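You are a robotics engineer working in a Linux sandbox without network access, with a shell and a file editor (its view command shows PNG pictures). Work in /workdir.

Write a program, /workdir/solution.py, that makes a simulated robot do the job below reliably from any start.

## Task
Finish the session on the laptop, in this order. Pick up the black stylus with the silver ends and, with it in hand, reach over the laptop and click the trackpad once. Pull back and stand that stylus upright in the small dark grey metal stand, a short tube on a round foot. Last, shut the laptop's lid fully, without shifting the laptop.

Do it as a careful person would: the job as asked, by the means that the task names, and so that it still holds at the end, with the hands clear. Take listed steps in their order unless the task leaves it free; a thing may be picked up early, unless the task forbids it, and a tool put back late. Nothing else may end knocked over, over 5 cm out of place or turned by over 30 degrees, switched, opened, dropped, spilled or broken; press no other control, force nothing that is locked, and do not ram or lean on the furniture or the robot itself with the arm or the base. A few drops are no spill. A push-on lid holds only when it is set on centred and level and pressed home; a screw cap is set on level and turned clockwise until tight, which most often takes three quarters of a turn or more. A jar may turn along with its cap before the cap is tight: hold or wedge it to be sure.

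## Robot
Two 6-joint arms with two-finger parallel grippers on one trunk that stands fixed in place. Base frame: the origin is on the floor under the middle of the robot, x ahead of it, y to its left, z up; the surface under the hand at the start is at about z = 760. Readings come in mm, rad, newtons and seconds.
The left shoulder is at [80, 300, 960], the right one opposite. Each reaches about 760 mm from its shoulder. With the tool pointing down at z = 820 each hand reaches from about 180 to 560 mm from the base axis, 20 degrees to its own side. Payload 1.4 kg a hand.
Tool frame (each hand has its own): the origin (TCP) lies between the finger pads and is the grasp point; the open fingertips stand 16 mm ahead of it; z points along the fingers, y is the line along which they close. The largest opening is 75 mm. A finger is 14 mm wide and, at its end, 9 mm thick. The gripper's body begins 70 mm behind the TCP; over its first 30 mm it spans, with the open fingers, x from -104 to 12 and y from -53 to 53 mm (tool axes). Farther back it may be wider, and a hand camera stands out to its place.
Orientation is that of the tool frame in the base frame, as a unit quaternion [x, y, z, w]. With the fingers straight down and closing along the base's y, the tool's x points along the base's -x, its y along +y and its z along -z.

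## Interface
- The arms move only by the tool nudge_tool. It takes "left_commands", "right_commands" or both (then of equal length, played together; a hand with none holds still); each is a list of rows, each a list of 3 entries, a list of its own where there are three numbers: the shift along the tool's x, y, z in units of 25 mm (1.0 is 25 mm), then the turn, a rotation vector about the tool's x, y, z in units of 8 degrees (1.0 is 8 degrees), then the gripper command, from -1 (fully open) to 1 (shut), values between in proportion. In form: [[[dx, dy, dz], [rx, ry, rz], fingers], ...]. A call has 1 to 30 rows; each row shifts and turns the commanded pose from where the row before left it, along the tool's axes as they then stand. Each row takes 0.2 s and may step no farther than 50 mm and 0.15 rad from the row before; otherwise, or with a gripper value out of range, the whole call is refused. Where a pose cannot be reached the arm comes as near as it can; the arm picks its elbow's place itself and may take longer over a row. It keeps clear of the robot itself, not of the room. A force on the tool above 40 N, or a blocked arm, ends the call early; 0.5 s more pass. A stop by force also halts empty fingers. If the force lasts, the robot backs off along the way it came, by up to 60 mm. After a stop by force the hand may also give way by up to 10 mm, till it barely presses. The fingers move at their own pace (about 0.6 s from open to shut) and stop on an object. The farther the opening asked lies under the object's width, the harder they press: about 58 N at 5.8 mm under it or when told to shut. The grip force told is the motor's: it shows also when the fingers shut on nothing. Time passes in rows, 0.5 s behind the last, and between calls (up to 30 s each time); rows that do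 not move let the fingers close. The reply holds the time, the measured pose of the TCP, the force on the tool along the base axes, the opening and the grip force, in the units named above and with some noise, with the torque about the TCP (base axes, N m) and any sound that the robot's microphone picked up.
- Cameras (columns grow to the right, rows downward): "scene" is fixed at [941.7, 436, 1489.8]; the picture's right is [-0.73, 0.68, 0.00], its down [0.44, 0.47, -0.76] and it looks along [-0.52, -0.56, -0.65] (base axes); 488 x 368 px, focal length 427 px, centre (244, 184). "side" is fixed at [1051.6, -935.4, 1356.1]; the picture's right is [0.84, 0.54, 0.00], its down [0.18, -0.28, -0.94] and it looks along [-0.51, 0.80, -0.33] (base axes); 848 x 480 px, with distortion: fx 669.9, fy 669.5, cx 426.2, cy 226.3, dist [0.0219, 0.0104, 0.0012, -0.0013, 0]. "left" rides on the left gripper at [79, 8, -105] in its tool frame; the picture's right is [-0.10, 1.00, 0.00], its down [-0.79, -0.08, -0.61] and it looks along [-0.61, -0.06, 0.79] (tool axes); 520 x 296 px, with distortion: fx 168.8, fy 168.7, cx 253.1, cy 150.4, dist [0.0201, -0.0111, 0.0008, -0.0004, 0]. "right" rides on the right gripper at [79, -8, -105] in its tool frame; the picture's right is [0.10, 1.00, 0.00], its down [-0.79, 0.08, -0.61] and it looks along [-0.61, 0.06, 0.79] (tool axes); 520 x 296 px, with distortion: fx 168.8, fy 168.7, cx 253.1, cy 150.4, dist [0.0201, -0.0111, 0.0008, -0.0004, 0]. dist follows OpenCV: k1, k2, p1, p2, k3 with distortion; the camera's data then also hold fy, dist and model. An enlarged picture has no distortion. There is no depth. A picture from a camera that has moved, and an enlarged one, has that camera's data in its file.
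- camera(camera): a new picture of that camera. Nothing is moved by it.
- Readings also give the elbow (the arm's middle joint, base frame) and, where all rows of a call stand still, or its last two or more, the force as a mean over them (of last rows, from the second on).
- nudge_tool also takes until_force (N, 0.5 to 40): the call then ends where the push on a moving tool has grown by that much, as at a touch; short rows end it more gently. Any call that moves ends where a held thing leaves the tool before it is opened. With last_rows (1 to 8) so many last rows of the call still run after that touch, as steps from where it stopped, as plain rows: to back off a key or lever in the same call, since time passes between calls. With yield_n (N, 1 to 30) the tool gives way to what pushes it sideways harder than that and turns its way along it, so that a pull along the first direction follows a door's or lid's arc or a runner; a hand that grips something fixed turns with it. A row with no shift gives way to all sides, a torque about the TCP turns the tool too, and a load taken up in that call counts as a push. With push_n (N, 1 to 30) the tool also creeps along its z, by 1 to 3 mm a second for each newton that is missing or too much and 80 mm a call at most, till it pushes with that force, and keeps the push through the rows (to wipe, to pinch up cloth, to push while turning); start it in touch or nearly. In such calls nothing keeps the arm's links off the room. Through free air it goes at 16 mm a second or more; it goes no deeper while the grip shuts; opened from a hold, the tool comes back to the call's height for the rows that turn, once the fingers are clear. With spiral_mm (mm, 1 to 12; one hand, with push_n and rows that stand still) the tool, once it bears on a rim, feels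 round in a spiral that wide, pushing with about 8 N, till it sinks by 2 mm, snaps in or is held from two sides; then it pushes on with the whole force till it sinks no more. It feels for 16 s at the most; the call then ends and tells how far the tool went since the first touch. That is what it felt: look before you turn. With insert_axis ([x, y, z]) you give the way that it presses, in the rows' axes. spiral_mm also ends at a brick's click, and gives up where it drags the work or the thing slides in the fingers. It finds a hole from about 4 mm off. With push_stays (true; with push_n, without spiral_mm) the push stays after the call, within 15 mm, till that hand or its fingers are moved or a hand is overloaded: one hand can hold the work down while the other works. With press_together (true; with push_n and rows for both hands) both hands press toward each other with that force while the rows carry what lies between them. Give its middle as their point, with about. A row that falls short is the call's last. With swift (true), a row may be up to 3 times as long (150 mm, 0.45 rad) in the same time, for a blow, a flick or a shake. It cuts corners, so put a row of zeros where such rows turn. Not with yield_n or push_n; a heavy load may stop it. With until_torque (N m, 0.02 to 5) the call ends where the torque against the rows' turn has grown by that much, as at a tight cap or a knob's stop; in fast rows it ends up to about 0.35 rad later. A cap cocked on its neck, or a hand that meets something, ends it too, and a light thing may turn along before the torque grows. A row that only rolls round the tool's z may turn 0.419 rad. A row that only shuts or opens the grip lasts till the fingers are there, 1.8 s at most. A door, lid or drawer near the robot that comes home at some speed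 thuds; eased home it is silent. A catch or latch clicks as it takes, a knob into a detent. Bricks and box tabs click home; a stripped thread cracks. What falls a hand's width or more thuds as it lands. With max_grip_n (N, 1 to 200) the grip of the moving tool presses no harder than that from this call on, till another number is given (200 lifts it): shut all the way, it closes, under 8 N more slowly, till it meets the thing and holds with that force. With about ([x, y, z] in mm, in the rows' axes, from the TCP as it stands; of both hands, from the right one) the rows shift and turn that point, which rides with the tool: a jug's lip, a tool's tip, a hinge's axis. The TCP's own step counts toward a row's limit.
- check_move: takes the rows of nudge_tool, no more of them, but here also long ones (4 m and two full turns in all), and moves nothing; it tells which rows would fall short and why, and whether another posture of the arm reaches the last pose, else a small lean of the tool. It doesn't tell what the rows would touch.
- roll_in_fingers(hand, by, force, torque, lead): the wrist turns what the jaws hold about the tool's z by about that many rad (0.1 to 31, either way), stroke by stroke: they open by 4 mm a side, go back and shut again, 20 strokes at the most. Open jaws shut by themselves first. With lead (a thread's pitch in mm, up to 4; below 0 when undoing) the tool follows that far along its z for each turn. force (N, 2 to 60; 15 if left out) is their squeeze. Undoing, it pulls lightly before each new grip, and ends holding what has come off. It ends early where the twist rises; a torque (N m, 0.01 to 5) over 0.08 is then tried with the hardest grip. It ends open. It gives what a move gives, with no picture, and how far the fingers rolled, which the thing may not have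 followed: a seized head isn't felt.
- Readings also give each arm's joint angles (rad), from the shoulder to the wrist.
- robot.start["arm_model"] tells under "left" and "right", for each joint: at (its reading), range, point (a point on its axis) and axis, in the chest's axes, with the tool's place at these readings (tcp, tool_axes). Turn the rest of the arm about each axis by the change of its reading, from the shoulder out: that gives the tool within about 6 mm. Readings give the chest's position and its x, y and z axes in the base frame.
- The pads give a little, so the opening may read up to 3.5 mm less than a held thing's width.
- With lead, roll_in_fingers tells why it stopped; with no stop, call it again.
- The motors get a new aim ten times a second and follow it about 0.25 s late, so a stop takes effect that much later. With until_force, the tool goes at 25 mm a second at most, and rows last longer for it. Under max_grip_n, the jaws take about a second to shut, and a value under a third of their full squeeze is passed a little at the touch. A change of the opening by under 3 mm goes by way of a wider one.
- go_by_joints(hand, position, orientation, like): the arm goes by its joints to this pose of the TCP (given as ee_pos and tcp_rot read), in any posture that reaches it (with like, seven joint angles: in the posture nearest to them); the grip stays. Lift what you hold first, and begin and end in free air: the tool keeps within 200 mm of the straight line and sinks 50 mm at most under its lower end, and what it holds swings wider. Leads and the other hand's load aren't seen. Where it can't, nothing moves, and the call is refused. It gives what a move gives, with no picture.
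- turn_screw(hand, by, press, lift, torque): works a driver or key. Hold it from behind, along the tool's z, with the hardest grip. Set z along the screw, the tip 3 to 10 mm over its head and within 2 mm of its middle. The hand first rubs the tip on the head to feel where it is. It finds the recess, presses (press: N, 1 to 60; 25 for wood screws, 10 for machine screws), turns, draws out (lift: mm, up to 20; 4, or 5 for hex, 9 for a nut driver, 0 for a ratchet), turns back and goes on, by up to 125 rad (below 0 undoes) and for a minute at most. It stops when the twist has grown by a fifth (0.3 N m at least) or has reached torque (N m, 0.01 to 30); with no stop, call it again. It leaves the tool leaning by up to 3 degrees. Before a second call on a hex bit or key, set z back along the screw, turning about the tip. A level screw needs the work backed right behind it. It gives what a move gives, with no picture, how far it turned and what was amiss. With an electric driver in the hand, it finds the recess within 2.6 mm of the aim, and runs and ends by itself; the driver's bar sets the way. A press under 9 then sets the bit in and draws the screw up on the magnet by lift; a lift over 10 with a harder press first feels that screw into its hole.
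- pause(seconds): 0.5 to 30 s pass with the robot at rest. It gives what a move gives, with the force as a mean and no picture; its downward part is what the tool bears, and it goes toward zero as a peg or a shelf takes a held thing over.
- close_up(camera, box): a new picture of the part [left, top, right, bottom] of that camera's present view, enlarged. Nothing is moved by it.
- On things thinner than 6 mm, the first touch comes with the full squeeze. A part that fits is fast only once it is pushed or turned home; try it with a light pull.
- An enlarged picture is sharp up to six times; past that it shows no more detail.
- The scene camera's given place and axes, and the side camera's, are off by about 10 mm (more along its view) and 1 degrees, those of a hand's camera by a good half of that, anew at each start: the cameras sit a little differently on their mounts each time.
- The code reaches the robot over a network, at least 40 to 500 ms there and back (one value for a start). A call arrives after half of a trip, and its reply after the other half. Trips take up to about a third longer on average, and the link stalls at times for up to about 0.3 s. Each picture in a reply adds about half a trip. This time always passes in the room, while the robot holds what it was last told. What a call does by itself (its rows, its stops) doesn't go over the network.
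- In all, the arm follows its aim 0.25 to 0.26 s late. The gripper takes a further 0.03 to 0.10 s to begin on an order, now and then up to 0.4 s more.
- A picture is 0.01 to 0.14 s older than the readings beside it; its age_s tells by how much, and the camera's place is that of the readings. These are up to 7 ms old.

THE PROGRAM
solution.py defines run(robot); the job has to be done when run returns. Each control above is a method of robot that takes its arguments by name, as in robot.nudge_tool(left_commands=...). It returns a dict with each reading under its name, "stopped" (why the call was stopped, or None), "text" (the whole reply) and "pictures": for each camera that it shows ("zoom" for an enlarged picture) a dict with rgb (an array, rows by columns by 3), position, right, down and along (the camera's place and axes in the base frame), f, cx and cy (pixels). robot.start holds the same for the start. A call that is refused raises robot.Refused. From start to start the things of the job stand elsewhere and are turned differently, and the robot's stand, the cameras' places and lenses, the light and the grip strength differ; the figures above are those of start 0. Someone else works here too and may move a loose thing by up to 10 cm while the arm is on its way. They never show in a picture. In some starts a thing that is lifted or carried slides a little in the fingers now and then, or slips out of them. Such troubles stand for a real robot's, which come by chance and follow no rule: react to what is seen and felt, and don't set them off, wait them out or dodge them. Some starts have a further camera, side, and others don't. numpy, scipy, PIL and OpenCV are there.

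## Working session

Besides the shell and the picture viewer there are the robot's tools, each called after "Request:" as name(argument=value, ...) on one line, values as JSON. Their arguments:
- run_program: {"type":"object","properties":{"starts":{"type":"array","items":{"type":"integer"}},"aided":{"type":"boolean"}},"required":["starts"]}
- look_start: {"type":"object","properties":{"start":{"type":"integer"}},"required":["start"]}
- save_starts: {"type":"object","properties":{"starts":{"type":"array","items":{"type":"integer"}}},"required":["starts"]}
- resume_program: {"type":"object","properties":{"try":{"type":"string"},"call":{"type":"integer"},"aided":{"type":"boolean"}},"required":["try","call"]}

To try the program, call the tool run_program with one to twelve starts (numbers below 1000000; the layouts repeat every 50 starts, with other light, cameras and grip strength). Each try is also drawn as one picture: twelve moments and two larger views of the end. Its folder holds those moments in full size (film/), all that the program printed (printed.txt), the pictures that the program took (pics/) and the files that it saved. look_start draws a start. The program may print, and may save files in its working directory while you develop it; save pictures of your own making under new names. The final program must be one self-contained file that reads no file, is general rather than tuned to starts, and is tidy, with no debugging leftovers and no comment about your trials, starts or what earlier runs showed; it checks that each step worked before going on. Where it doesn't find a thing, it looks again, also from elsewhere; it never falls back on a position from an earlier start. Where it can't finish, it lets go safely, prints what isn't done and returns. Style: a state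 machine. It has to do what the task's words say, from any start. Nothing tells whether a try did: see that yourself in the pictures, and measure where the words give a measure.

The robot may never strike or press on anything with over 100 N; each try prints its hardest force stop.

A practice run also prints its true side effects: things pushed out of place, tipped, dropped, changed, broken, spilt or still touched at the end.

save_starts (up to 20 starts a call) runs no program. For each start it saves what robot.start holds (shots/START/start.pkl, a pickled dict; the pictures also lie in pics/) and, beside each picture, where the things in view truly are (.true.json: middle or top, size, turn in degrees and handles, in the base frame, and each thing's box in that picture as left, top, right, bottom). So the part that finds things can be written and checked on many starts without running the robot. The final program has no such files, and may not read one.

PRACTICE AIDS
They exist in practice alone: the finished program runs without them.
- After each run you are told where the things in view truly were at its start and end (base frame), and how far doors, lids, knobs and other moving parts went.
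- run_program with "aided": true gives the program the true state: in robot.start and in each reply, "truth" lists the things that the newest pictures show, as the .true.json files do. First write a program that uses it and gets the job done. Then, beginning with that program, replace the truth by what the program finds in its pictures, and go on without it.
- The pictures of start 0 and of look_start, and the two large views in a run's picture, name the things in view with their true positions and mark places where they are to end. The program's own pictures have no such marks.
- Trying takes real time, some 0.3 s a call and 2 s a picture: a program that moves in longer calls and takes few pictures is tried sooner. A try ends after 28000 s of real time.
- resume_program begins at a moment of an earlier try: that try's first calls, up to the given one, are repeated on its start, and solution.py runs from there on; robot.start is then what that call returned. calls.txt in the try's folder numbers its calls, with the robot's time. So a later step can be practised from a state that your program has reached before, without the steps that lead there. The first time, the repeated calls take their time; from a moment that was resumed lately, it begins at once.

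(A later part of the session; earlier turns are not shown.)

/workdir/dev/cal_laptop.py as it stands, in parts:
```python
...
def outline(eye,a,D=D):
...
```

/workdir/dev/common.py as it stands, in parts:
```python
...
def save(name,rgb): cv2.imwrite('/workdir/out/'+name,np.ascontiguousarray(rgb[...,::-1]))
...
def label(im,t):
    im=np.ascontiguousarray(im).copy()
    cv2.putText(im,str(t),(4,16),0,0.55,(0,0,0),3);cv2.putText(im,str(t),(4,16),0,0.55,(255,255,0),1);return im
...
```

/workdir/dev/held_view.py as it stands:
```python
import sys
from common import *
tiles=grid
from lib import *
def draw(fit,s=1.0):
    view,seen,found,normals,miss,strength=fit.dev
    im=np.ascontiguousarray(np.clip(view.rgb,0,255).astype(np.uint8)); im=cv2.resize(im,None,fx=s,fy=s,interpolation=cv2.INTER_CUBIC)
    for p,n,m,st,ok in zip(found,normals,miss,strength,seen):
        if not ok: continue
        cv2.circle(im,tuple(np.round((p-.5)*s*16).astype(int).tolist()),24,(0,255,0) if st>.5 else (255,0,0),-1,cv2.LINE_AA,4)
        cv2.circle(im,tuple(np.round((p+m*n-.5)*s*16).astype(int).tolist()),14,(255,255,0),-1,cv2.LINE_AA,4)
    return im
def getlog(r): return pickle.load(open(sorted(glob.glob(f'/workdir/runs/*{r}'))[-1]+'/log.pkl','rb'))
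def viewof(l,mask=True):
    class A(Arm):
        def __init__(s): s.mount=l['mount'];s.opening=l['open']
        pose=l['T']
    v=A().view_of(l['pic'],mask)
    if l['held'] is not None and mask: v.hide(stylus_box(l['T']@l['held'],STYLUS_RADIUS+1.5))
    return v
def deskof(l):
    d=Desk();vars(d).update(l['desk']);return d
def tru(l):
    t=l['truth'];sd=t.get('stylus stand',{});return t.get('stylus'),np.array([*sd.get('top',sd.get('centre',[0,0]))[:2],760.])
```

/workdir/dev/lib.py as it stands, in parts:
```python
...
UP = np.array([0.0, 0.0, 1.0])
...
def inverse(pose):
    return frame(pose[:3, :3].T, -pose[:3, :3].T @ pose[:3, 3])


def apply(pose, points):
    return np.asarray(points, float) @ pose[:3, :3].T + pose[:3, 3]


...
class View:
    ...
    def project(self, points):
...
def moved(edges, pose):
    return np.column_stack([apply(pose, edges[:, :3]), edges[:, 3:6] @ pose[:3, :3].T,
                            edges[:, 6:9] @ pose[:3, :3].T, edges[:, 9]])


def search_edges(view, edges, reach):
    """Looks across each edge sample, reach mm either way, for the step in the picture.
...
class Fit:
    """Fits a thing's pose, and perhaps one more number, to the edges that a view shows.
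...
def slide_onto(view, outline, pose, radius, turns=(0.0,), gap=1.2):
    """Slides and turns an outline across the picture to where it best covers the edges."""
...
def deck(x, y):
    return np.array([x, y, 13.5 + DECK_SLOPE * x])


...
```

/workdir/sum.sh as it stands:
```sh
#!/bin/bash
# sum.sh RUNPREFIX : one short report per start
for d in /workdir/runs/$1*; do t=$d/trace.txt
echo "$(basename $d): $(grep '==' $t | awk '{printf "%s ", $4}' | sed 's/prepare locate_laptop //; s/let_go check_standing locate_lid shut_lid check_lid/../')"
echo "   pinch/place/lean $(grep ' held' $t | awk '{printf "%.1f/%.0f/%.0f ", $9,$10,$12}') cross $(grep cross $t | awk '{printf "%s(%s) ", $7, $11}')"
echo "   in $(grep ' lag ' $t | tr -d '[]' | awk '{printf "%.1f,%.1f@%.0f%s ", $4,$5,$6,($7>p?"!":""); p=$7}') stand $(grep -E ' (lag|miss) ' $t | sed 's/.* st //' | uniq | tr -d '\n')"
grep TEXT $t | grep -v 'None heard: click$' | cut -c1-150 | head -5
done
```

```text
truly, at the start (base frame, mm): stylus middle [487.0, 108.0, 765.0], turned -6.0 degrees; trackpad middle [485.0, -100.0, 768.0], slid to -0.0 (shut 0.0, open 1.0); stylus stand top [621.0, 312.0, 768.0], turned -136.0 degrees; laptop lid middle [677.0, -100.0, 880.0], turned to 95.7 degrees (shut 0.0, open 105.0); right shift key middle [566.0, -217.0, 771.0], slid to -0.0 (shut 0.0, open 1.0); right ctrl key middle [547.0, -171.0, 771.0], slid to -0.0 (shut 0.0, open 1.0); enter key middle [585.0, -221.0, 772.0], slid to -0.0 (shut 0.0, open 1.0); slash key middle [566.0, -186.0, 771.0], slid to -0.0 (shut 0.0, open 1.0); menu key middle [547.0, -152.0, 771.0], slid to -0.0 (shut 0.0, open 1.0); quote key middle [585.0, -195.0, 772.0], slid to -0.0 (shut 0.0, open 1.0); full stop key middle [566.0, -167.0, 771.0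], slid to -0.0 (shut 0.0, open 1.0); backslash key middle [604.0, -229.0, 772.0], slid to -0.0 (shut 0.0, open 1.0); memory card middle [612.0, -258.0, 769.0], turned 0.0 degrees; stylus stand middle [621.0, 312.0, 785.0], turned -136.0 degrees; right alt key middle [547.0, -133.0, 771.0], slid to -0.0 (shut 0.0, open 1.0); semicolon key middle [585.0, -176.0, 772.0], slid to -0.0 (shut 0.0, open 1.0)
truly, at the end (base frame, mm): stylus middle [618.0, 315.0, 829.0], turned 158.0 degrees; trackpad middle [485.0, -100.0, 768.0], slid to -0.0 (shut 0.0, open 1.0); stylus stand top [621.0, 312.0, 768.0], turned -136.0 degrees; laptop lid middle [677.0, -100.0, 880.0], turned to 95.7 degrees (shut 0.0, open 105.0); right arrow key middle [542.0, -229.0, 771.0], slid to -0.0 (shut 0.0, open 1.0); down arrow key middle [542.0, -210.0, 771.0], slid to -0.0 (shut 0.0, open 1.0); up arrow key middle [551.0, -210.0, 771.0], slid to -0.0 (shut 0.0, open 1.0); left arrow key middle [542.0, -190.0, 771.0], slid to -0.0 (shut 0.0, open 1.0); right shift key middle [566.0, -217.0, 771.0], slid to -0.0 (shut 0.0, open 1.0); right ctrl key middle [547.0, -171.0, 771.0], slid to -0.0 (shut 0.0, open 1.0); stylus stand middle [621.0, 312.0, 785.0], turned -136.0 degrees; enter key middle [585.0, -221.0, 772.0], slid to -0.0 (shut 0.0, open 1.0); slash key middle [566.0, -186.0, 771.0], slid to -0.0 (shut 0.0, open 1.0); menu key middle [547.0, -152.0, 771.0], slid to -0.0 (shut 0.0, open 1.0); full stop key middle [566.0, -167.0, 771.0], slid to -0.0 (shut 0.0, open 1.0); quote key middle [585.0, -195.0, 772.0], slid to -0.0 (shut 0.0, open 1.0)
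truly, parts that move: trackpad slides from 0 (shut) to 1 (open) mm: -0 at the start, -0 to 0.6 on the way, -0 at the end; laptop lid turns from 0 (shut) to 105 (open) degrees: 95.7 at the start, 95.7 to 95.7 on the way, 95.7 at the end; right shift key slides from 0 (shut) to 1 (open) mm: -0 at the start, -0 to -0 on the way, -0 at the end; right ctrl key slides from 0 (shut) to 1 (open) mm: -0 at the start, -0 to -0 on the way, -0 at the end; enter key slides from 0 (shut) to 1 (open) mm: -0 at the start, -0 to -0 on the way, -0 at the end; slash key slides from 0 (shut) to 1 (open) mm: -0 at the start, -0 to -0 on the way, -0 at the end; menu key slides from 0 (shut) to 1 (open) mm: -0 at the start, -0 to -0 on the way, -0 at the end; quote key slides from 0 (shut) to 1 (open) mm: -0 at the start, -0 to -0 on the way, -0 at the end
shut_lid: the laptop is not where it was
shut_lid: the laptop is not where it was
shut_lid: the laptop is not where it was
shut_lid: the laptop is not where it was
shut_lid: the laptop is not where it was
shut_lid: the laptop is not where it was
shut_lid: the laptop is not where it was
shut_lid: the laptop is not where it was
shut_lid: the laptop is not where it was
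shut_lid: the laptop is not where it was
shut_lid: the laptop is not where it was
shut_lid: the laptop is not where it was
Not done: the lid is not shut

start 111: the program ran to its end; ended at 204 s after 100 calls; force stops 0; side effects: none; picture: runs/027_start111/film.png
truly, at the start (base frame, mm): stylus middle [382.0, 254.0, 765.0], turned 93.0 degrees; trackpad middle [435.0, -100.0, 768.0], slid to -0.0 (shut 0.0, open 1.0); stylus stand top [535.0, 271.0, 768.0], turned -111.0 degrees; laptop lid middle [627.0, -100.0, 880.0], turned to 95.7 degrees (shut 0.0, open 105.0); right arrow key middle [492.0, -229.0, 771.0], slid to -0.0 (shut 0.0, open 1.0); down arrow key middle [492.0, -210.0, 771.0], slid to -0.0 (shut 0.0, open 1.0); stylus stand middle [535.0, 271.0, 785.0], turned -111.0 degrees; up arrow key middle [501.0, -210.0, 771.0], slid to -0.0 (shut 0.0, open 1.0); left arrow key middle [492.0, -190.0, 771.0], slid to -0.0 (shut 0.0, open 1.0); right shift key middle [516.0, -217.0, 771.0], slid to -0.0 (shut 0.0, open 1.0); enter key middle [535.0, -221.0, 772.0], slid to -0.0 (shut 0.0, open 1.0); right ctrl key middle [497.0, -171.0, 771.0], slid to -0.0 (shut 0.0, open 1.0); slash key middle [516.0, -186.0, 771.0], slid to -0.0 (shut 0.0, open 1.0); memory card middle [562.0, -258.0, 769.0], turned 0.0 degrees; backslash key middle [554.0, -229.0, 772.0], slid to -0.0 (shut 0.0, open 1.0); quote key middle [535.0, -195.0, 772.0], slid to -0.0 (shut 0.0, open 1.0)
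truly, at the end (base frame, mm): stylus middle [534.0, 276.0, 829.0], turned 109.0 degrees; trackpad middle [435.0, -100.0, 768.0], slid to -0.0 (shut 0.0, open 1.0); stylus stand top [535.0, 271.0, 768.0], turned -111.0 degrees; laptop lid middle [498.0, -100.0, 774.0], turned to -0.0 degrees (shut 0.0, open 105.0); stylus stand middle [535.0, 271.0, 785.0], turned -111.0 degrees; right arrow key middle [492.0, -229.0, 771.0], slid to -0.0 (shut 0.0, open 1.0); down arrow key middle [492.0, -210.0, 771.0], slid to -0.0 (shut 0.0, open 1.0); up arrow key middle [501.0, -210.0, 771.0], slid to -0.0 (shut 0.0, open 1.0); left arrow key middle [492.0, -190.0, 771.0], slid to -0.0 (shut 0.0, open 1.0); right shift key middle [516.0, -217.0, 771.0], slid to -0.0 (shut 0.0, open 1.0); right ctrl key middle [497.0, -171.0, 771.0], slid to -0.0 (shut 0.0, open 1.0); enter key middle [535.0, -221.0, 772.0], slid to -0.0 (shut 0.0, open 1.0); slash key middle [516.0, -186.0, 771.0], slid to -0.0 (shut 0.0, open 1.0); menu key middle [497.0, -152.0, 771.0], slid to -0.0 (shut 0.0, open 1.0); memory card middle [561.0, -258.0, 769.0], turned 0.0 degrees; quote key middle [535.0, -195.0, 772.0], slid to -0.0 (shut 0.0, open 1.0)
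truly, parts that move: trackpad slides from 0 (shut) to 1 (open) mm: -0 at the start, -0 to 0.6 on the way, -0 at the end; laptop lid turns from 0 (shut) to 105 (open) degrees: 95.7 at the start, -0 to 95.7 on the way, -0 at the end; right arrow key slides from 0 (shut) to 1 (open) mm: -0 at the start, -0 to -0 on the way, -0 at the end; down arrow key slides from 0 (shut) to 1 (open) mm: -0 at the start, -0 to -0 on the way, -0 at the end; up arrow key slides from 0 (shut) to 1 (open) mm: -0 at the start, -0 to -0 on the way, -0 at the end; left arrow key slides from 0 (shut) to 1 (open) mm: -0 at the start, -0 to -0 on the way, -0 at the end; right shift key slides from 0 (shut) to 1 (open) mm: -0 at the start, -0 to -0 on the way, -0 at the end; enter key slides from 0 (shut) to 1 (open) mm: -0 at the start, -0 to -0 on the way, -0 at the end
Done.

start 112: the program ran to its end; ended at 233 s after 128 calls; force stops 0; side effects: none; picture: runs/027_start112/film.png
truly, at the start (base frame, mm): stylus middle [496.0, 323.0, 765.0], turned -2.0 degrees; trackpad middle [435.0, -50.0, 768.0], slid to -0.0 (shut 0.0, open 1.0); stylus stand top [552.0, 175.0, 768.0], turned -145.0 degrees; laptop lid middle [627.0, -50.0, 880.0], turned to 95.7 degrees (shut 0.0, open 105.0); right arrow key middle [492.0, -179.0, 771.0], slid to -0.0 (shut 0.0, open 1.0); down arrow key middle [492.0, -160.0, 771.0], slid to -0.0 (shut 0.0, open 1.0); right shift key middle [516.0, -167.0, 771.0], slid to -0.0 (shut 0.0, open 1.0); left arrow key middle [492.0, -140.0, 771.0], slid to -0.0 (shut 0.0, open 1.0); enter key middle [535.0, -171.0, 772.0], slid to -0.0 (shut 0.0, open 1.0); memory card middle [562.0, -208.0, 769.0], turned 0.0 degrees; slash key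 middle [516.0, -136.0, 771.0], slid to -0.0 (shut 0.0, open 1.0); right ctrl key middle [497.0, -121.0, 771.0], slid to -0.0 (shut 0.0, open 1.0); quote key middle [535.0, -145.0, 772.0], slid to -0.0 (shut 0.0, open 1.0); full stop key middle [516.0, -117.0, 771.0], slid to -0.0 (shut 0.0, open 1.0); menu key middle [497.0, -102.0, 771.0], slid to -0.0 (shut 0.0, open 1.0); semicolon key middle [535.0, -126.0, 772.0], slid to -0.0 (shut 0.0, open 1.0)
truly, at the end (base frame, mm): stylus middle [549.0, 176.0, 829.0], turned -165.0 degrees; trackpad middle [435.0, -50.0, 768.0], slid to -0.0 (shut 0.0, open 1.0); stylus stand top [552.0, 175.0, 768.0], turned -145.0 degrees; laptop lid middle [498.0, -50.0, 774.0], turned to -0.0 degrees (shut 0.0, open 105.0); right shift key middle [516.0, -167.0, 771.0], slid to -0.0 (shut 0.0, open 1.0); left arrow key middle [492.0, -140.0, 771.0], slid to -0.0 (shut 0.0, open 1.0); stylus stand middle [552.0, 175.0, 785.0], turned -145.0 degrees; enter key middle [535.0, -171.0, 772.0], slid to -0.0 (shut 0.0, open 1.0); memory card middle [561.0, -208.0, 769.0], turned 0.0 degrees; right ctrl key middle [497.0, -121.0, 771.0], slid to -0.0 (shut 0.0, open 1.0); slash key middle [516.0, -136.0, 771.0], slid to -0.0 (shut 0.0, open 1.0); quote key middle [535.0, -145.0, 772.0], slid to -0.0 (shut 0.0, open 1.0); right bracket key middle [554.0, -160.0, 772.0], slid to -0.0 (shut 0.0, open 1.0); menu key middle [497.0, -102.0, 771.0], slid to -0.0 (shut 0.0, open 1.0); full stop key middle [516.0, -117.0, 771.0], slid to -0.0 (shut 0.0, open 1.0); flash drive middle [588.0, -211.0, 769.0], turned 0.0 degrees
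truly, parts that move: trackpad slides from 0 (shut) to 1 (open) mm: -0 at the start, -0 to 0.6 on the way, -0 at the end; laptop lid turns from 0 (shut) to 105 (open) degrees: 95.7 at the start, -0 to 95.7 on the way, -0 at the end; right arrow key slides from 0 (shut) to 1 (open) mm: -0 at the start, -0 to -0 on the way, -0 at the end; down arrow key slides from 0 (shut) to 1 (open) mm: -0 at the start, -0 to -0 on the way, -0 at the end; right shift key slides from 0 (shut) to 1 (open) mm: -0 at the start, -0 to -0 on the way, -0 at the end; left arrow key slides from 0 (shut) to 1 (open) mm: -0 at the start, -0 to -0 on the way, -0 at the end; enter key slides from 0 (shut) to 1 (open) mm: -0 at the start, -0 to -0 on the way, -0 at the end; slash key slides from 0 (shut) to 1 (open) mm: -0 at the start, -0 to -0 on the way, -0 at the end
Done.

start 115: the program ran to its end; ended at 210 s after 124 calls; force stops 0; side effects: none; picture: runs/027_start115/film.png
truly, at the start (base frame, mm): stylus middle [553.0, 297.0, 765.0], turned -161.0 degrees; trackpad middle [435.0, -50.0, 768.0], slid to -0.0 (shut 0.0, open 1.0); stylus stand top [527.0, 175.0, 768.0], turned -112.0 degrees; laptop lid middle [627.0, -50.0, 880.0], turned to 95.7 degrees (shut 0.0, open 105.0); up arrow key middle [501.0, -160.0, 771.0], slid to -0.0 (shut 0.0, open 1.0); right shift key middle [516.0, -167.0, 771.0], slid to -0.0 (shut 0.0, open 1.0); left arrow key middle [492.0, -140.0, 771.0], slid to -0.0 (shut 0.0, open 1.0); enter key middle [535.0, -171.0, 772.0], slid to -0.0 (shut 0.0, open 1.0); memory card middle [562.0, -208.0, 769.0], turned 0.0 degrees; slash key middle [516.0, -136.0, 771.0], slid to -0.0 (shut 0.0, open 1.0); right ctrl key middle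 [497.0, -121.0, 771.0], slid to -0.0 (shut 0.0, open 1.0); backspace key middle [574.0, -174.0, 773.0], slid to -0.0 (shut 0.0, open 1.0); full stop key middle [516.0, -117.0, 771.0], slid to -0.0 (shut 0.0, open 1.0); semicolon key middle [535.0, -126.0, 772.0], slid to -0.0 (shut 0.0, open 1.0); menu key middle [497.0, -102.0, 771.0], slid to -0.0 (shut 0.0, open 1.0); comma key middle [516.0, -98.0, 771.0], slid to -0.0 (shut 0.0, open 1.0)
truly, at the end (base frame, mm): stylus middle [525.0, 176.0, 829.0], turned 168.0 degrees; trackpad middle [435.0, -50.0, 768.0], slid to -0.0 (shut 0.0, open 1.0); stylus stand top [528.0, 174.0, 768.0], turned -111.0 degrees; laptop lid middle [498.0, -50.0, 774.0], turned to -0.0 degrees (shut 0.0, open 105.0); down arrow key middle [492.0, -160.0, 771.0], slid to -0.0 (shut 0.0, open 1.0); right shift key middle [516.0, -167.0, 771.0], slid to -0.0 (shut 0.0, open 1.0); left arrow key middle [492.0, -140.0, 771.0], slid to -0.0 (shut 0.0, open 1.0); stylus stand middle [528.0, 174.0, 785.0], turned -111.0 degrees; enter key middle [535.0, -171.0, 772.0], slid to -0.0 (shut 0.0, open 1.0); memory card middle [561.0, -208.0, 769.0], turned 0.0 degrees; right ctrl key middle [497.0, -121.0, 771.0], slid to -0.0 (shut 0.0, open 1.0); slash key middle [516.0, -136.0, 771.0], slid to -0.0 (shut 0.0, open 1.0); quote key middle [535.0, -145.0, 772.0], slid to -0.0 (shut 0.0, open 1.0); right bracket key middle [554.0, -160.0, 772.0], slid to -0.0 (shut 0.0, open 1.0); menu key middle [497.0, -102.0, 771.0], slid to -0.0 (shut 0.0, open 1.0); full stop key middle [516.0, -117.0, 771.0], slid to -0.0 (shut 0.0, open 1.0)
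truly, parts that move: trackpad slides from 0 (shut) to 1 (open) mm: -0 at the start, -0 to 0.6 on the way, -0 at the end; laptop lid turns from 0 (shut) to 105 (open) degrees: 95.7 at the start, -0 to 96.4 on the way, -0 at the end; up arrow key slides from 0 (shut) to 1 (open) mm: -0 at the start, -0 to -0 on the way, -0 at the end; right shift key slides from 0 (shut) to 1 (open) mm: -0 at the start, -0 to -0 on the way, -0 at the end; left arrow key slides from 0 (shut) to 1 (open) mm: -0 at the start, -0 to -0 on the way, -0 at the end; enter key slides from 0 (shut) to 1 (open) mm: -0 at the start, -0 to -0 on the way, -0 at the end; slash key slides from 0 (shut) to 1 (open) mm: -0 at the start, -0 to -0 on the way, -0 at the end; right ctrl key slides from 0 (shut) to 1 (open) mm: -0 at the start, -0 to -0 on the way, -0 at the end
Done.

start 116: the program ran to its end; ended at 246 s after 138 calls; force stops 0; side effects: none; picture: runs/027_start116/film.png
truly, at the start (base frame, mm): stylus middle [518.0, 188.0, 765.0], turned 9.0 degrees; trackpad middle [435.0, -100.0, 768.0], slid to -0.0 (shut 0.0, open 1.0); stylus stand top [614.0, 101.0, 768.0], turned 176.0 degrees; laptop lid middle [627.0, -100.0, 880.0], turned to 95.7 degrees (shut 0.0, open 105.0); right arrow key middle [492.0, -229.0, 771.0], slid to -0.0 (shut 0.0, open 1.0); right shift key middle [516.0, -217.0, 771.0], slid to -0.0 (shut 0.0, open 1.0); enter key middle [535.0, -221.0, 772.0], slid to -0.0 (shut 0.0, open 1.0); right ctrl key middle [497.0, -171.0, 771.0], slid to -0.0 (shut 0.0, open 1.0); slash key middle [516.0, -186.0, 771.0], slid to -0.0 (shut 0.0, open 1.0); memory card middle [562.0, -258.0, 769.0], turned 0.0 degrees; backslash key middle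 [554.0, -229.0, 772.0], slid to -0.0 (shut 0.0, open 1.0); quote key middle [535.0, -195.0, 772.0], slid to -0.0 (shut 0.0, open 1.0); menu key middle [497.0, -152.0, 771.0], slid to -0.0 (shut 0.0, open 1.0); full stop key middle [516.0, -167.0, 771.0], slid to -0.0 (shut 0.0, open 1.0); right bracket key middle [554.0, -210.0, 772.0], slid to -0.0 (shut 0.0, open 1.0); semicolon key middle [535.0, -176.0, 772.0], slid to -0.0 (shut 0.0, open 1.0)
truly, at the end (base frame, mm): stylus middle [614.0, 106.0, 829.0], turned 98.0 degrees; trackpad middle [435.0, -100.0, 768.0], slid to -0.0 (shut 0.0, open 1.0); stylus stand top [614.0, 101.0, 768.0], turned 176.0 degrees; laptop lid middle [498.0, -100.0, 774.0], turned to -0.0 degrees (shut 0.0, open 105.0); down arrow key middle [492.0, -210.0, 771.0], slid to -0.0 (shut 0.0, open 1.0); left arrow key middle [492.0, -190.0, 771.0], slid to -0.0 (shut 0.0, open 1.0); right shift key middle [516.0, -217.0, 771.0], slid to -0.0 (shut 0.0, open 1.0); right ctrl key middle [497.0, -171.0, 771.0], slid to -0.0 (shut 0.0, open 1.0); enter key middle [535.0, -221.0, 772.0], slid to -0.0 (shut 0.0, open 1.0); slash key middle [516.0, -186.0, 771.0], slid to -0.0 (shut 0.0, open 1.0); menu key middle [497.0, -152.0, 771.0], slid to -0.0 (shut 0.0, open 1.0); quote key middle [535.0, -195.0, 772.0], slid to -0.0 (shut 0.0, open 1.0); memory card middle [561.0, -258.0, 769.0], turned 0.0 degrees; backslash key middle [554.0, -229.0, 772.0], slid to -0.0 (shut 0.0, open 1.0); full stop key middle [516.0, -167.0, 771.0], slid to -0.0 (shut 0.0, open 1.0); right bracket key middle [554.0, -210.0, 772.0], slid to -0.0 (shut 0.0, open 1.0)
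truly, parts that move: trackpad slides from 0 (shut) to 1 (open) mm: -0 at the start, -0 to 0.6 on the way, -0 at the end; laptop lid turns from 0 (shut) to 105 (open) degrees: 95.7 at the start, -0 to 95.7 on the way, -0 at the end; right arrow key slides from 0 (shut) to 1 (open) mm: -0 at the start, -0 to -0 on the way, -0 at the end; right shift key slides from 0 (shut) to 1 (open) mm: -0 at the start, -0 to -0 on the way, -0 at the end; enter key slides from 0 (shut) to 1 (open) mm: -0 at the start, -0 to -0 on the way, -0 at the end; right ctrl key slides from 0 (shut) to 1 (open) mm: -0 at the start, -0 to -0 on the way, -0 at the end; slash key slides from 0 (shut) to 1 (open) mm: -0 at the start, -0 to -0 on the way, -0 at the end; backslash key slides from 0 (shut) to 1 (open) mm: -0 at the start, -0 to -0 on the way, -0 at the end
Done.

start 118: the program ran to its end; ended at 235 s after 125 calls; force stops 0; side effects: none; picture: runs/027_start118/film.png
truly, at the start (base frame, mm): stylus middle [503.0, 160.0, 765.0], turned -161.0 degrees; trackpad middle [435.0, -150.0, 768.0], slid to -0.0 (shut 0.0, open 1.0); stylus stand top [677.0, 33.0, 768.0], turned -176.0 degrees; laptop lid middle [627.0, -150.0, 880.0], turned to 95.7 degrees (shut 0.0, open 105.0); right arrow key middle [492.0, -279.0, 771.0], slid to -0.0 (shut 0.0, open 1.0); down arrow key middle [492.0, -260.0, 771.0], slid to -0.0 (shut 0.0, open 1.0); up arrow key middle [501.0, -260.0, 771.0], slid to -0.0 (shut 0.0, open 1.0); left arrow key middle [492.0, -240.0, 771.0], slid to -0.0 (shut 0.0, open 1.0); right shift key middle [516.0, -267.0, 771.0], slid to -0.0 (shut 0.0, open 1.0); right ctrl key middle [497.0, -221.0, 771.0], slid to -0.0 (shut 0.0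, open 1.0); slash key middle [516.0, -236.0, 771.0], slid to -0.0 (shut 0.0, open 1.0); enter key middle [535.0, -271.0, 772.0], slid to -0.0 (shut 0.0, open 1.0); menu key middle [497.0, -202.0, 771.0], slid to -0.0 (shut 0.0, open 1.0); full stop key middle [516.0, -217.0, 771.0], slid to -0.0 (shut 0.0, open 1.0); quote key middle [535.0, -245.0, 772.0], slid to -0.0 (shut 0.0, open 1.0); right alt key middle [497.0, -183.0, 771.0], slid to -0.0 (shut 0.0, open 1.0)
truly, at the end (base frame, mm): stylus middle [675.0, 36.0, 829.0], turned 150.0 degrees; trackpad middle [435.0, -150.0, 768.0], slid to -0.0 (shut 0.0, open 1.0); stylus stand top [677.0, 33.0, 768.0], turned -176.0 degrees; laptop lid middle [498.0, -150.0, 774.0], turned to -0.0 degrees (shut 0.0, open 105.0); down arrow key middle [492.0, -260.0, 771.0], slid to -0.0 (shut 0.0, open 1.0); left arrow key middle [492.0, -240.0, 771.0], slid to -0.0 (shut 0.0, open 1.0); right shift key middle [516.0, -267.0, 771.0], slid to -0.0 (shut 0.0, open 1.0); right ctrl key middle [497.0, -221.0, 771.0], slid to -0.0 (shut 0.0, open 1.0); slash key middle [516.0, -236.0, 771.0], slid to -0.0 (shut 0.0, open 1.0); menu key middle [497.0, -202.0, 771.0], slid to -0.0 (shut 0.0, open 1.0); enter key middle [535.0, -271.0, 772.0], slid to -0.0 (shut 0.0, open 1.0); full stop key middle [516.0, -217.0, 771.0], slid to -0.0 (shut 0.0, open 1.0); quote key middle [535.0, -245.0, 772.0], slid to -0.0 (shut 0.0, open 1.0); right alt key middle [497.0, -183.0, 771.0], slid to -0.0 (shut 0.0, open 1.0); backslash key middle [554.0, -279.0, 772.0], slid to -0.0 (shut 0.0, open 1.0); comma key middle [516.0, -198.0, 771.0], slid to -0.0 (shut 0.0, open 1.0)
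truly, parts that move: trackpad slides from 0 (shut) to 1 (open) mm: -0 at the start, -0 to 0.6 on the way, -0 at the end; laptop lid turns from 0 (shut) to 105 (open) degrees: 95.7 at the start, -0 to 95.7 on the way, -0 at the end; right arrow key slides from 0 (shut) to 1 (open) mm: -0 at the start, -0 to -0 on the way, -0 at the end; down arrow key slides from 0 (shut) to 1 (open) mm: -0 at the start, -0 to -0 on the way, -0 at the end; up arrow key slides from 0 (shut) to 1 (open) mm: -0 at the start, -0 to -0 on the way, -0 at the end; left arrow key slides from 0 (shut) to 1 (open) mm: -0 at the start, -0 to -0 on the way, -0 at the end; right shift key slides from 0 (shut) to 1 (open) mm: -0 at the start, -0 to -0 on the way, -0 at the end; right ctrl key slides from 0 (shut) to 1 (open) mm: -0 at the start, -0 to -0 on the way, -0 at the end
Done.

start 127: the program ran to its end; ended at 208 s after 124 calls; force stops 0; side effects: none; picture: runs/027_start127/film.png
truly, at the start (base frame, mm): stylus middle [635.0, 114.0, 765.0], turned -141.0 degrees; trackpad middle [485.0, -150.0, 768.0], slid to -0.0 (shut 0.0, open 1.0); stylus stand top [596.0, 210.0, 768.0], turned 40.0 degrees; laptop lid middle [677.0, -150.0, 880.0], turned to 95.7 degrees (shut 0.0, open 105.0); right ctrl key middle [547.0, -221.0, 771.0], slid to -0.0 (shut 0.0, open 1.0); right shift key middle [566.0, -267.0, 771.0], slid to -0.0 (shut 0.0, open 1.0); menu key middle [547.0, -202.0, 771.0], slid to -0.0 (shut 0.0, open 1.0); slash key middle [566.0, -236.0, 771.0], slid to -0.0 (shut 0.0, open 1.0); full stop key middle [566.0, -217.0, 771.0], slid to -0.0 (shut 0.0, open 1.0); enter key middle [585.0, -271.0, 772.0], slid to -0.0 (shut 0.0, open 1.0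); right alt key middle [547.0, -183.0, 771.0], slid to -0.0 (shut 0.0, open 1.0); quote key middle [585.0, -245.0, 772.0], slid to -0.0 (shut 0.0, open 1.0); comma key middle [566.0, -198.0, 771.0], slid to -0.0 (shut 0.0, open 1.0); semicolon key middle [585.0, -226.0, 772.0], slid to -0.0 (shut 0.0, open 1.0); backslash key middle [604.0, -279.0, 772.0], slid to -0.0 (shut 0.0, open 1.0); letter m key middle [566.0, -179.0, 771.0], slid to -0.0 (shut 0.0, open 1.0)
truly, at the end (base frame, mm): stylus middle [593.0, 210.0, 829.0], turned -153.0 degrees; trackpad middle [485.0, -150.0, 768.0], slid to -0.0 (shut 0.0, open 1.0); stylus stand top [596.0, 210.0, 768.0], turned 40.0 degrees; laptop lid middle [548.0, -150.0, 774.0], turned to -0.0 degrees (shut 0.0, open 105.0); down arrow key middle [542.0, -260.0, 771.0], slid to -0.0 (shut 0.0, open 1.0); left arrow key middle [542.0, -240.0, 771.0], slid to -0.0 (shut 0.0, open 1.0); up arrow key middle [551.0, -260.0, 771.0], slid to -0.0 (shut 0.0, open 1.0); right shift key middle [566.0, -267.0, 771.0], slid to -0.0 (shut 0.0, open 1.0); right ctrl key middle [547.0, -221.0, 771.0], slid to -0.0 (shut 0.0, open 1.0); menu key middle [547.0, -202.0, 771.0], slid to -0.0 (shut 0.0, open 1.0); slash key middle [566.0, -236.0, 771.0], slid to -0.0 (shut 0.0, open 1.0); enter key middle [585.0, -271.0, 772.0], slid to -0.0 (shut 0.0, open 1.0); full stop key middle [566.0, -217.0, 771.0], slid to -0.0 (shut 0.0, open 1.0); right alt key middle [547.0, -183.0, 771.0], slid to -0.0 (shut 0.0, open 1.0); quote key middle [585.0, -245.0, 772.0], slid to -0.0 (shut 0.0, open 1.0); comma key middle [566.0, -198.0, 771.0], slid to -0.0 (shut 0.0, open 1.0)
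truly, parts that move: trackpad slides from 0 (shut) to 1 (open) mm: -0 at the start, -0 to 0.6 on the way, -0 at the end; laptop lid turns from 0 (shut) to 105 (open) degrees: 95.7 at the start, -0 to 95.7 on the way, -0 at the end; right ctrl key slides from 0 (shut) to 1 (open) mm: -0 at the start, -0 to -0 on the way, -0 at the end; right shift key slides from 0 (shut) to 1 (open) mm: -0 at the start, -0 to -0 on the way, -0 at the end; menu key slides from 0 (shut) to 1 (open) mm: -0 at the start, -0 to -0 on the way, -0 at the end; slash key slides from 0 (shut) to 1 (open) mm: -0 at the start, -0 to -0 on the way, -0 at the end; full stop key slides from 0 (shut) to 1 (open) mm: -0 at the start, -0 to -0 on the way, -0 at the end; enter key slides from 0 (shut) to 1 (open) mm: -0 at the start, -0 to -0 on the way, -0 at the end
Done.

start 128: the program ran to its end; ended at 214 s after 133 calls; force stops 0; side effects: none; picture: runs/027_start128/film.png
truly, at the start (base frame, mm): stylus middle [611.0, 215.0, 765.0], turned -43.0 degrees; trackpad middle [485.0, -100.0, 768.0], slid to -0.0 (shut 0.0, open 1.0); stylus stand top [753.0, 196.0, 768.0], turned -84.0 degrees; laptop lid middle [677.0, -100.0, 880.0], turned to 95.7 degrees (shut 0.0, open 105.0); right shift key middle [566.0, -217.0, 771.0], slid to -0.0 (shut 0.0, open 1.0); right ctrl key middle [547.0, -171.0, 771.0], slid to -0.0 (shut 0.0, open 1.0); enter key middle [585.0, -221.0, 772.0], slid to -0.0 (shut 0.0, open 1.0); menu key middle [547.0, -152.0, 771.0], slid to -0.0 (shut 0.0, open 1.0); memory card middle [612.0, -258.0, 769.0], turned 0.0 degrees; right alt key middle [547.0, -133.0, 771.0], slid to -0.0 (shut 0.0, open 1.0); right bracket key middle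 [604.0, -210.0, 772.0], slid to -0.0 (shut 0.0, open 1.0); backspace key middle [624.0, -224.0, 773.0], slid to -0.0 (shut 0.0, open 1.0); laptop middle [550.0, -100.0, 767.0], turned -90.0 degrees; letter b key middle [566.0, -90.0, 771.0], slid to -0.0 (shut 0.0, open 1.0); space bar middle [547.0, -76.0, 771.0], slid to -0.0 (shut 0.0, open 1.0); letter v key middle [566.0, -71.0, 771.0], slid to -0.0 (shut 0.0, open 1.0)
truly, at the end (base frame, mm): stylus middle [753.0, 201.0, 829.0], turned 59.0 degrees; trackpad middle [485.0, -100.0, 768.0], slid to -0.0 (shut 0.0, open 1.0); stylus stand top [753.0, 196.0, 768.0], turned -84.0 degrees; laptop lid middle [548.0, -100.0, 774.0], turned to -0.0 degrees (shut 0.0, open 105.0); down arrow key middle [542.0, -210.0, 771.0], slid to -0.0 (shut 0.0, open 1.0); left arrow key middle [542.0, -190.0, 771.0], slid to -0.0 (shut 0.0, open 1.0); right shift key middle [566.0, -217.0, 771.0], slid to -0.0 (shut 0.0, open 1.0); right ctrl key middle [547.0, -171.0, 771.0], slid to -0.0 (shut 0.0, open 1.0); enter key middle [585.0, -221.0, 772.0], slid to -0.0 (shut 0.0, open 1.0); slash key middle [566.0, -186.0, 771.0], slid to -0.0 (shut 0.0, open 1.0); menu key middle [547.0, -152.0, 771.0], slid to -0.0 (shut 0.0, open 1.0); full stop key middle [566.0, -167.0, 771.0], slid to -0.0 (shut 0.0, open 1.0); quote key middle [585.0, -195.0, 772.0], slid to -0.0 (shut 0.0, open 1.0); backslash key middle [604.0, -229.0, 772.0], slid to -0.0 (shut 0.0, open 1.0); memory card middle [611.0, -258.0, 769.0], turned 0.0 degrees; right alt key middle [547.0, -133.0, 771.0], slid to -0.0 (shut 0.0, open 1.0)
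truly, parts that move: trackpad slides from 0 (shut) to 1 (open) mm: -0 at the start, -0 to 0.6 on the way, -0 at the end; laptop lid turns from 0 (shut) to 105 (open) degrees: 95.7 at the start, -0 to 95.7 on the way, -0 at the end; right shift key slides from 0 (shut) to 1 (open) mm: -0 at the start, -0 to -0 on the way, -0 at the end; right ctrl key slides from 0 (shut) to 1 (open) mm: -0 at the start, -0 to -0 on the way, -0 at the end; enter key slides from 0 (shut) to 1 (open) mm: -0 at the start, -0 to -0 on the way, -0 at the end; menu key slides from 0 (shut) to 1 (open) mm: -0 at the start, -0 to -0 on the way, -0 at the end; right alt key slides from 0 (shut) to 1 (open) mm: -0 at the start, -0 to -0 on the way, -0 at the end; right bracket key slides from 0 (shut) to 1 (open) mm: -0 at the start, -0 to -0 on the way, -0 at the end
Done.

start 130: the program ran to its end; ended at 438 s after 245 calls; force stops 0; side effects: none; picture: runs/027_start130/film.png
truly, at the start (base frame, mm): stylus middle [406.0, 157.0, 765.0], turned 121.0 degrees; trackpad middle [435.0, -100.0, 768.0], slid to -0.0 (shut 0.0, open 1.0); stylus stand top [541.0, 101.0, 768.0], turned 175.0 degrees; laptop lid middle [627.0, -100.0, 880.0], turned to 95.7 degrees (shut 0.0, open 105.0); right shift key middle [516.0, -217.0, 771.0], slid to -0.0 (shut 0.0, open 1.0); enter key middle [535.0, -221.0, 772.0], slid to -0.0 (shut 0.0, open 1.0); right ctrl key middle [497.0, -171.0, 771.0], slid to -0.0 (shut 0.0, open 1.0); slash key middle [516.0, -186.0, 771.0], slid to -0.0 (shut 0.0, open 1.0); memory card middle [562.0, -258.0, 769.0], turned 0.0 degrees; backslash key middle [554.0, -229.0, 772.0], slid to -0.0 (shut 0.0, open 1.0); quote key middle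 [535.0, -195.0, 772.0], slid to -0.0 (shut 0.0, open 1.0); menu key middle [497.0, -152.0, 771.0], slid to -0.0 (shut 0.0, open 1.0); full stop key middle [516.0, -167.0, 771.0], slid to -0.0 (shut 0.0, open 1.0); semicolon key middle [535.0, -176.0, 772.0], slid to -0.0 (shut 0.0, open 1.0); left bracket key middle [554.0, -190.0, 772.0], slid to -0.0 (shut 0.0, open 1.0); backspace key middle [574.0, -224.0, 773.0], slid to -0.0 (shut 0.0, open 1.0)
truly, at the end (base frame, mm): stylus middle [533.0, 101.0, 829.0], turned -126.0 degrees; trackpad middle [435.0, -100.0, 768.0], slid to -0.0 (shut 0.0, open 1.0); stylus stand top [534.0, 101.0, 768.0], turned 174.0 degrees; laptop lid middle [498.0, -100.0, 774.0], turned to -0.0 degrees (shut 0.0, open 105.0); right shift key middle [516.0, -217.0, 771.0], slid to -0.0 (shut 0.0, open 1.0); memory card middle [561.0, -258.0, 769.0], turned 0.0 degrees; flash drive middle [588.0, -261.0, 769.0], turned 0.0 degrees; laptop middle [500.0, -100.0, 767.0], turned -90.0 degrees; space bar middle [497.0, -76.0, 771.0], slid to -0.0 (shut 0.0, open 1.0); stylus stand middle [534.0, 101.0, 785.0], turned 174.0 degrees; computer mouse middle [625.0, -460.0, 779.0], turned 6.0 degrees; folded glasses middle [578.0, 620.0, 781.0], turned -86.0 degrees; left alt key middle [497.0, -19.0, 771.0], slid to -0.0 (shut 0.0, open 1.0); left ctrl key middle [497.0, 24.0, 771.0], slid to -0.0 (shut 0.0, open 1.0)
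truly, parts that move: trackpad slides from 0 (shut) to 1 (open) mm: -0 at the start, -0 to 0.6 on the way, -0 at the end; laptop lid turns from 0 (shut) to 105 (open) degrees: 95.7 at the start, -0 to 95.7 on the way, -0 at the end; right shift key slides from 0 (shut) to 1 (open) mm: -0 at the start, -0 to -0 on the way, -0 at the end; enter key slides from 0 (shut) to 1 (open) mm: -0 at the start, -0 to -0 on the way, -0 at the end; right ctrl key slides from 0 (shut) to 1 (open) mm: -0 at the start, -0 to -0 on the way, -0 at the end; slash key slides from 0 (shut) to 1 (open) mm: -0 at the start, -0 to -0 on the way, -0 at the end; backslash key slides from 0 (shut) to 1 (open) mm: -0 at the start, -0 to -0 on the way, -0 at the end; quote key slides from 0 (shut) to 1 (open) mm: -0 at the start, -0 to -0 on the way, -0 at the end
stow: the stand is not where it was
stow: the stand is not seen round the stylus
stow: the stand is not seen round the stylus
Done.
```

```bash
cd /workdir; ./sum.sh 027 | cut -c1-260 | grep -v '^   in' ; grep -E 'laptop|==' runs/027_start110/trace.txt | sed -n 12,30p | cut -c1-140
```

```text
027_start102: search pick_up click stow recover search stow .. 
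   pinch/place/lean 15.5/64/20 15.5/64/19 15.5/64/19 15.5/64/19 15.5/64/19 15.5/64/19 15.5/64/19 15.6/64/19 15.5/64/19  cross 0.42(0.83) 0.78(0.97) 
027_start107: search pick_up lay_down pick_up click stow .. 
   pinch/place/lean 16.1/64/18 16.2/65/18 16.2/65/18 16.2/65/18 16.2/65/18 16.2/65/18  cross 0.08(0.84) 0.20(1.00) 
027_start109: search pick_up lay_down pick_up click stow .. 
   pinch/place/lean 15.9/63/22 16.1/63/21 16.2/63/21 16.2/63/21 16.2/63/21  cross 4.61(0.79) 0.96(0.97) 
027_start110: search pick_up lay_down pick_up click stow let_go check_standing locate_lid shut_lid recover locate_lid shut_lid recover locate_lid shut_lid recover locate_lid shut_lid recover locate_lid shut_lid recover locate_lid shut_lid recover locate_lid sh
   pinch/place/lean 15.9/64/22 16.0/63/21 15.9/63/21 15.9/63/21 15.9/63/21  cross -1.18(0.77) 0.98(1.00) 
027_start111: search pick_up click stow .. 
   pinch/place/lean 15.7/62/24 15.5/62/23 16.2/62/24 17.0/62/23 17.0/62/23  cross 1.08(0.88) 1.06(0.96) 
027_start112: search pick_up lay_down pick_up click stow .. 
   pinch/place/lean 17.1/63/23 16.9/63/22 16.9/63/22 17.0/63/22 17.1/63/22  cross 1.58(0.83) 0.89(0.96) 
027_start115: search pick_up lay_down pick_up click stow .. 
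   pinch/place/lean 16.0/63/23 15.6/63/20 15.9/63/20 15.9/63/20 15.9/63/20  cross -1.91(0.90) -2.50(1.00) 
027_start116: search pick_up lay_down pick_up click stow .. 
   pinch/place/lean 16.0/64/22 16.0/64/21 16.0/64/21 16.0/64/21 16.0/64/21 16.0/64/21 16.0/64/21  cross 0.40(0.80) 0.82(0.75) 
027_start118: search pick_up lay_down pick_up click stow .. 
   pinch/place/lean 15.9/65/23 16.1/65/22 16.0/65/22 16.0/65/22 16.0/65/22  cross 0.94(0.81) 0.57(0.99) 
027_start127: search pick_up lay_down pick_up click stow .. 
   pinch/place/lean 16.5/64/23 16.4/64/22 16.3/64/22 16.2/64/22 16.2/64/22  cross -0.60(0.83) 0.61(1.00) 
027_start128: search pick_up lay_down pick_up click stow .. 
   pinch/place/lean 16.4/62/23 19.3/61/25 22.4/60/28 22.7/59/27 22.6/59/27  cross 1.43(0.78) 0.97(0.93) 
027_start130: search pick_up lay_down pick_up click stow recover search stow recover search lay_down pick_up stow recover search stow .. 
   pinch/place/lean 16.0/65/23 16.4/65/17 16.4/66/18 16.3/66/18 16.4/66/18 16.5/66/18 16.4/66/18 16.4/66/18 16.4/62/22 16.1/62/22 16.2/62/22 16.3/62/22 16.6/62/21 16.6/62/21 16.6/62/21  cross 0.21(0.85) -0.25(0.96) 0.22(0.85) -0.26(0.96) 0.09(0.85) -0.40(0.96)
71 p21 laptop err [-8.3 -10.2 7.2] rot [-0.7 -0.2 0.1] 0.98
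78 p21 == stow t=154
102 p33 == let_go t=190
104 p33 == check_standing t=195
108 p34 == locate_lid t=204
111 p36 laptop err [-7.0 -1.2 -15.9] rot [-3.6 0.9 2.6] 0.97 0.89 95.69
111 p36 laptop err [-0.8 26.5 0.0] rot [0.0 0.0 2.8] [0.0 -0.0 -0.0 -1.6 2.6 2.0]
114 p38 laptop err [-5.2 27.7 2.8] rot [0.5 0.1 2.2] 0.96 0.38 96.00
114 p38 laptop err [0.4 19.8 0.0] rot [0.0 0.0 1.6] [0.0 0.1 0.0 -1.8 2.0 2.7]
114 p38 == shut_lid t=210
116 p39 == recover t=215
116 p39 == locate_lid t=215
119 p41 laptop err [2.1 17.4 -0.8] rot [-0.1 0.3 1.6] 0.97 0.88 95.59
119 p41 laptop err [0.5 23.6 0.0] rot [0.0 0.0 2.5] [-0.0 -0.0 0.0 -1.8 2.5 2.0]
124 p44 laptop err [-0.8 21.1 6.2] rot [0.6 -0.1 2.5] 0.97 0.73 95.23
124 p44 laptop err [5.0 11.8 0.0] rot [0.0 0.0 1.1] [-0.0 0.1 0.1 -2.1 1.5 3.0]
124 p44 == shut_lid t=226
126 p45 == recover t=231
126 p45 == locate_lid t=231
```

```bash
cd /workdir; sed -n '/== stow/,/let_go/p' runs/027_start130/trace.txt | grep -E 'stand|==|miss' | cut -c1-130; sed -n '/== stow/,/let_go/p' runs/027_start102/trace.txt | grep -E 'stand|==|miss' | cut -c1-130
```

```text
73 p19 == stow t=144
77 p22 stand err [-0.7 -6.8 2.7] rot [0.4 -0.1 0.0] 0.76
83 p25 stand err [-3.2 -8.6 2.8] rot [-0.0 -0.3 0.0] 0.74 0.61
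83 p25 miss [2.2 2.7 8.1] true [2.0 5.0 17.0] st [541.0 101.0]
87 p28 stand err [-3.1 -9.3 2.8] rot [0.1 -0.2 -0.0] 0.64 0.54
87 p28 == recover t=165
89 p28 == search t=170
94 p31 stand err [-3.3 -7.6 2.3] rot [0.2 0.1 0.0] 0.80
94 p31 == stow t=178
98 p34 stand err [-2.6 -9.8 2.3] rot [0.3 0.0 0.0] 0.78
103 p37 stand err [-3.0 -8.7 3.1] rot [-0.0 -0.4 0.0] 0.77 0.55
103 p37 miss [2.4 -0.3 10.0] true [2.1 2.6 19.0] st [541.0 101.0]
108 p40 stand err [-3.3 -9.3 2.9] rot [0.1 -0.2 -0.0] 0.70 0.59
108 p40 miss [-1.1 -0.0 -0.1] true [-1.8 3.7 9.0] st [541.0 101.0]
120 p43 stand err [-3.4 -10.0 7.9] rot [0.3 -0.2 -0.0] 0.26 0.42
120 p43 == recover t=218
122 p43 == search t=222
127 p46 stand err [-3.5 -7.2 1.9] rot [0.2 0.2 0.0] 0.81
127 p46 == lay_down t=230
138 p46 == pick_up t=255
155 p50 == stow t=281
159 p53 stand err [-2.0 -9.4 1.8] rot [0.2 -0.3 -0.0] 0.81
165 p56 stand err [-2.7 -8.7 3.8] rot [0.1 -0.4 0.0] 0.74 0.72
165 p56 miss [-0.8 0.1 6.4] true [-0.9 3.6 16.0] st [539.0 101.0]
169 p59 stand err [-3.3 -9.2 2.9] rot [0.1 -0.2 -0.0] 0.68 0.57
169 p59 miss [1.2 0.1 -0.2] true [0.2 3.7 9.0] st [539.0 101.0]
179 p62 stand err [-3.5 -7.1 2.3] rot [0.1 -0.0 0.0] 0.54 0.41
183 p63 stand err [-1.6 -7.4 6.3] rot [0.2 -0.1 -0.0] 0.43 0.41
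183 p63 == recover t=325
185 p63 == search t=330
190 p66 stand err [-3.9 -8.2 2.3] rot [0.2 0.2 0.0] 0.79
190 p66 == stow t=337
194 p69 stand err [-2.5 -10.2 1.9] rot [0.2 -0.3 -0.0] 0.81
199 p72 stand err [-3.6 -9.5 3.0] rot [0.0 -0.3 0.0] 0.77 0.65
199 p72 miss [3.7 -0.7 9.6] true [3.0 1.4 19.0] st [534.0 102.0]
203 p75 stand err [-3.1 -10.0 3.2] rot [0.1 -0.2 -0.0] 0.69 0.54
203 p75 miss [-1.0 0.1 -0.9] true [-1.9 2.5 8.0] st [534.0 102.0]
210 p78 stand err [-3.4 -7.3 2.5] rot [0.0 -0.2 -0.0] 0.65 0.42
216 p79 stand err [-2.1 -7.8 4.2] rot [0.2 -0.1 0.0] 0.59 0.39
216 p79 == let_go t=376
44 p16 == stow t=81
48 p19 stand err [18.4 -9.8 5.8] rot [-0.0 0.1 0.0] 0.96
54 p22 stand err [18.6 -13.3 6.8] rot [-0.2 -0.1 -0.0] 0.93 0.54
54 p22 miss [-0.9 2.6 7.4] true [-3.0 5.4 17.0] st [666.0 204.0]
58 p25 stand err [21.9 -14.1 10.2] rot [-0.0 -0.0 -0.0] 0.72 0.35
58 p25 miss [-2.9 0.9 -4.1] true [-3.0 1.8 9.0] st [666.0 204.0]
62 p28 stand err [22.2 -14.1 10.7] rot [-0.1 0.1 0.0] 0.56 0.43
62 p28 == recover t=106
64 p28 == search t=112
69 p31 stand err [16.4 -11.0 3.7] rot [0.2 0.8 -0.0] 0.97
69 p31 == stow t=119
73 p34 stand err [18.7 -9.7 5.7] rot [0.0 0.1 0.0] 0.96
78 p37 stand err [18.9 -13.3 7.4] rot [-0.1 -0.1 -0.0] 0.93 0.50
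78 p37 miss [1.7 4.9 9.1] true [-1.1 7.1 19.0] st [666.0 204.0]
82 p40 stand err [18.9 -13.5 6.2] rot [-0.1 -0.1 0.0] 0.94 0.54
82 p40 miss [0.5 1.2 1.1] true [-2.1 2.9 11.0] st [666.0 204.0]
94 p43 stand err [18.8 -12.5 6.3] rot [-0.1 0.0 0.0] 0.82 0.36
94 p43 == let_go t=154
```

```bash
cd /workdir/dev; cat > /tmp/t.py <<'E'
import sys; sys.path.insert(0,'/workdir/dev')
from held_view import *
import lib
def mark(view,outline,f,s=1.0):
    e=moved(outline(apply(inverse(f.pose),view.eye),f.extra),f.pose)
    seen,found,normals,scale,strength=search_edges(view,e,1.0)
    im=np.ascontiguousarray(np.clip(view.rgb,0,255).astype(np.uint8));P=view.project(e[:,:3])
    for p,q,n,ok,st,sc in zip(P,found,normals,seen,strength,scale):
        if not ok: continue
        good=abs((p-q)@n)<max(1.2,.3*sc)
        cv2.circle(im,tuple(np.round((p-.5)*16).astype(int).tolist()),28,(0,255,0) if st>.6 and good else (255,255,0) if st>.6 else (255,0,0),-1,cv2.LINE_AA,4)
    return im
def mouth(l,slack=8,g=None):
    v=viewof(l);g=l['desk']['stand'] if g is None else g
    return v,Fit(v,stand_outline,slide_onto(v,stand_outline,g,slack,gap=.8),[5,5,5,.02,.02,1e-4],(2,1.5,1,.7,.5),pivot=50*UP)
if __name__=='__main__':
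    ims=[]
    L=getlog('027_start110');l=L[39];v=viewof(l)
    f=Fit(v,laptop_outline,l['desk']['laptop'],[15,15,15,.04,.04,.04,.02],(20,14,9,5,3,2),l['desk']['opened'],deck(-80,0));print(f.support,f.seen)
    ims.append(label(mark(v,laptop_outline,f),'110 p39'))
    for r,idx in(('027_start130',(28,43,63)),('027_start102',(25,28))):
        L=getlog(r)
        for i in idx:
            v,f=mouth(L[i],5 if i in(43,63) else 8);ims.append(label(mark(v,stand_outline,f),'%s p%d %.2f'%(r[-3:],i,f.support)))
    save('a.png',tiles([cv2.resize(i,(520,296),interpolation=cv2.INTER_AREA) for i in ims],3))
E
cp /tmp/t.py marks.py; python3 marks.py
```

```text
0.5909090909090909 0.16923076923076924
```

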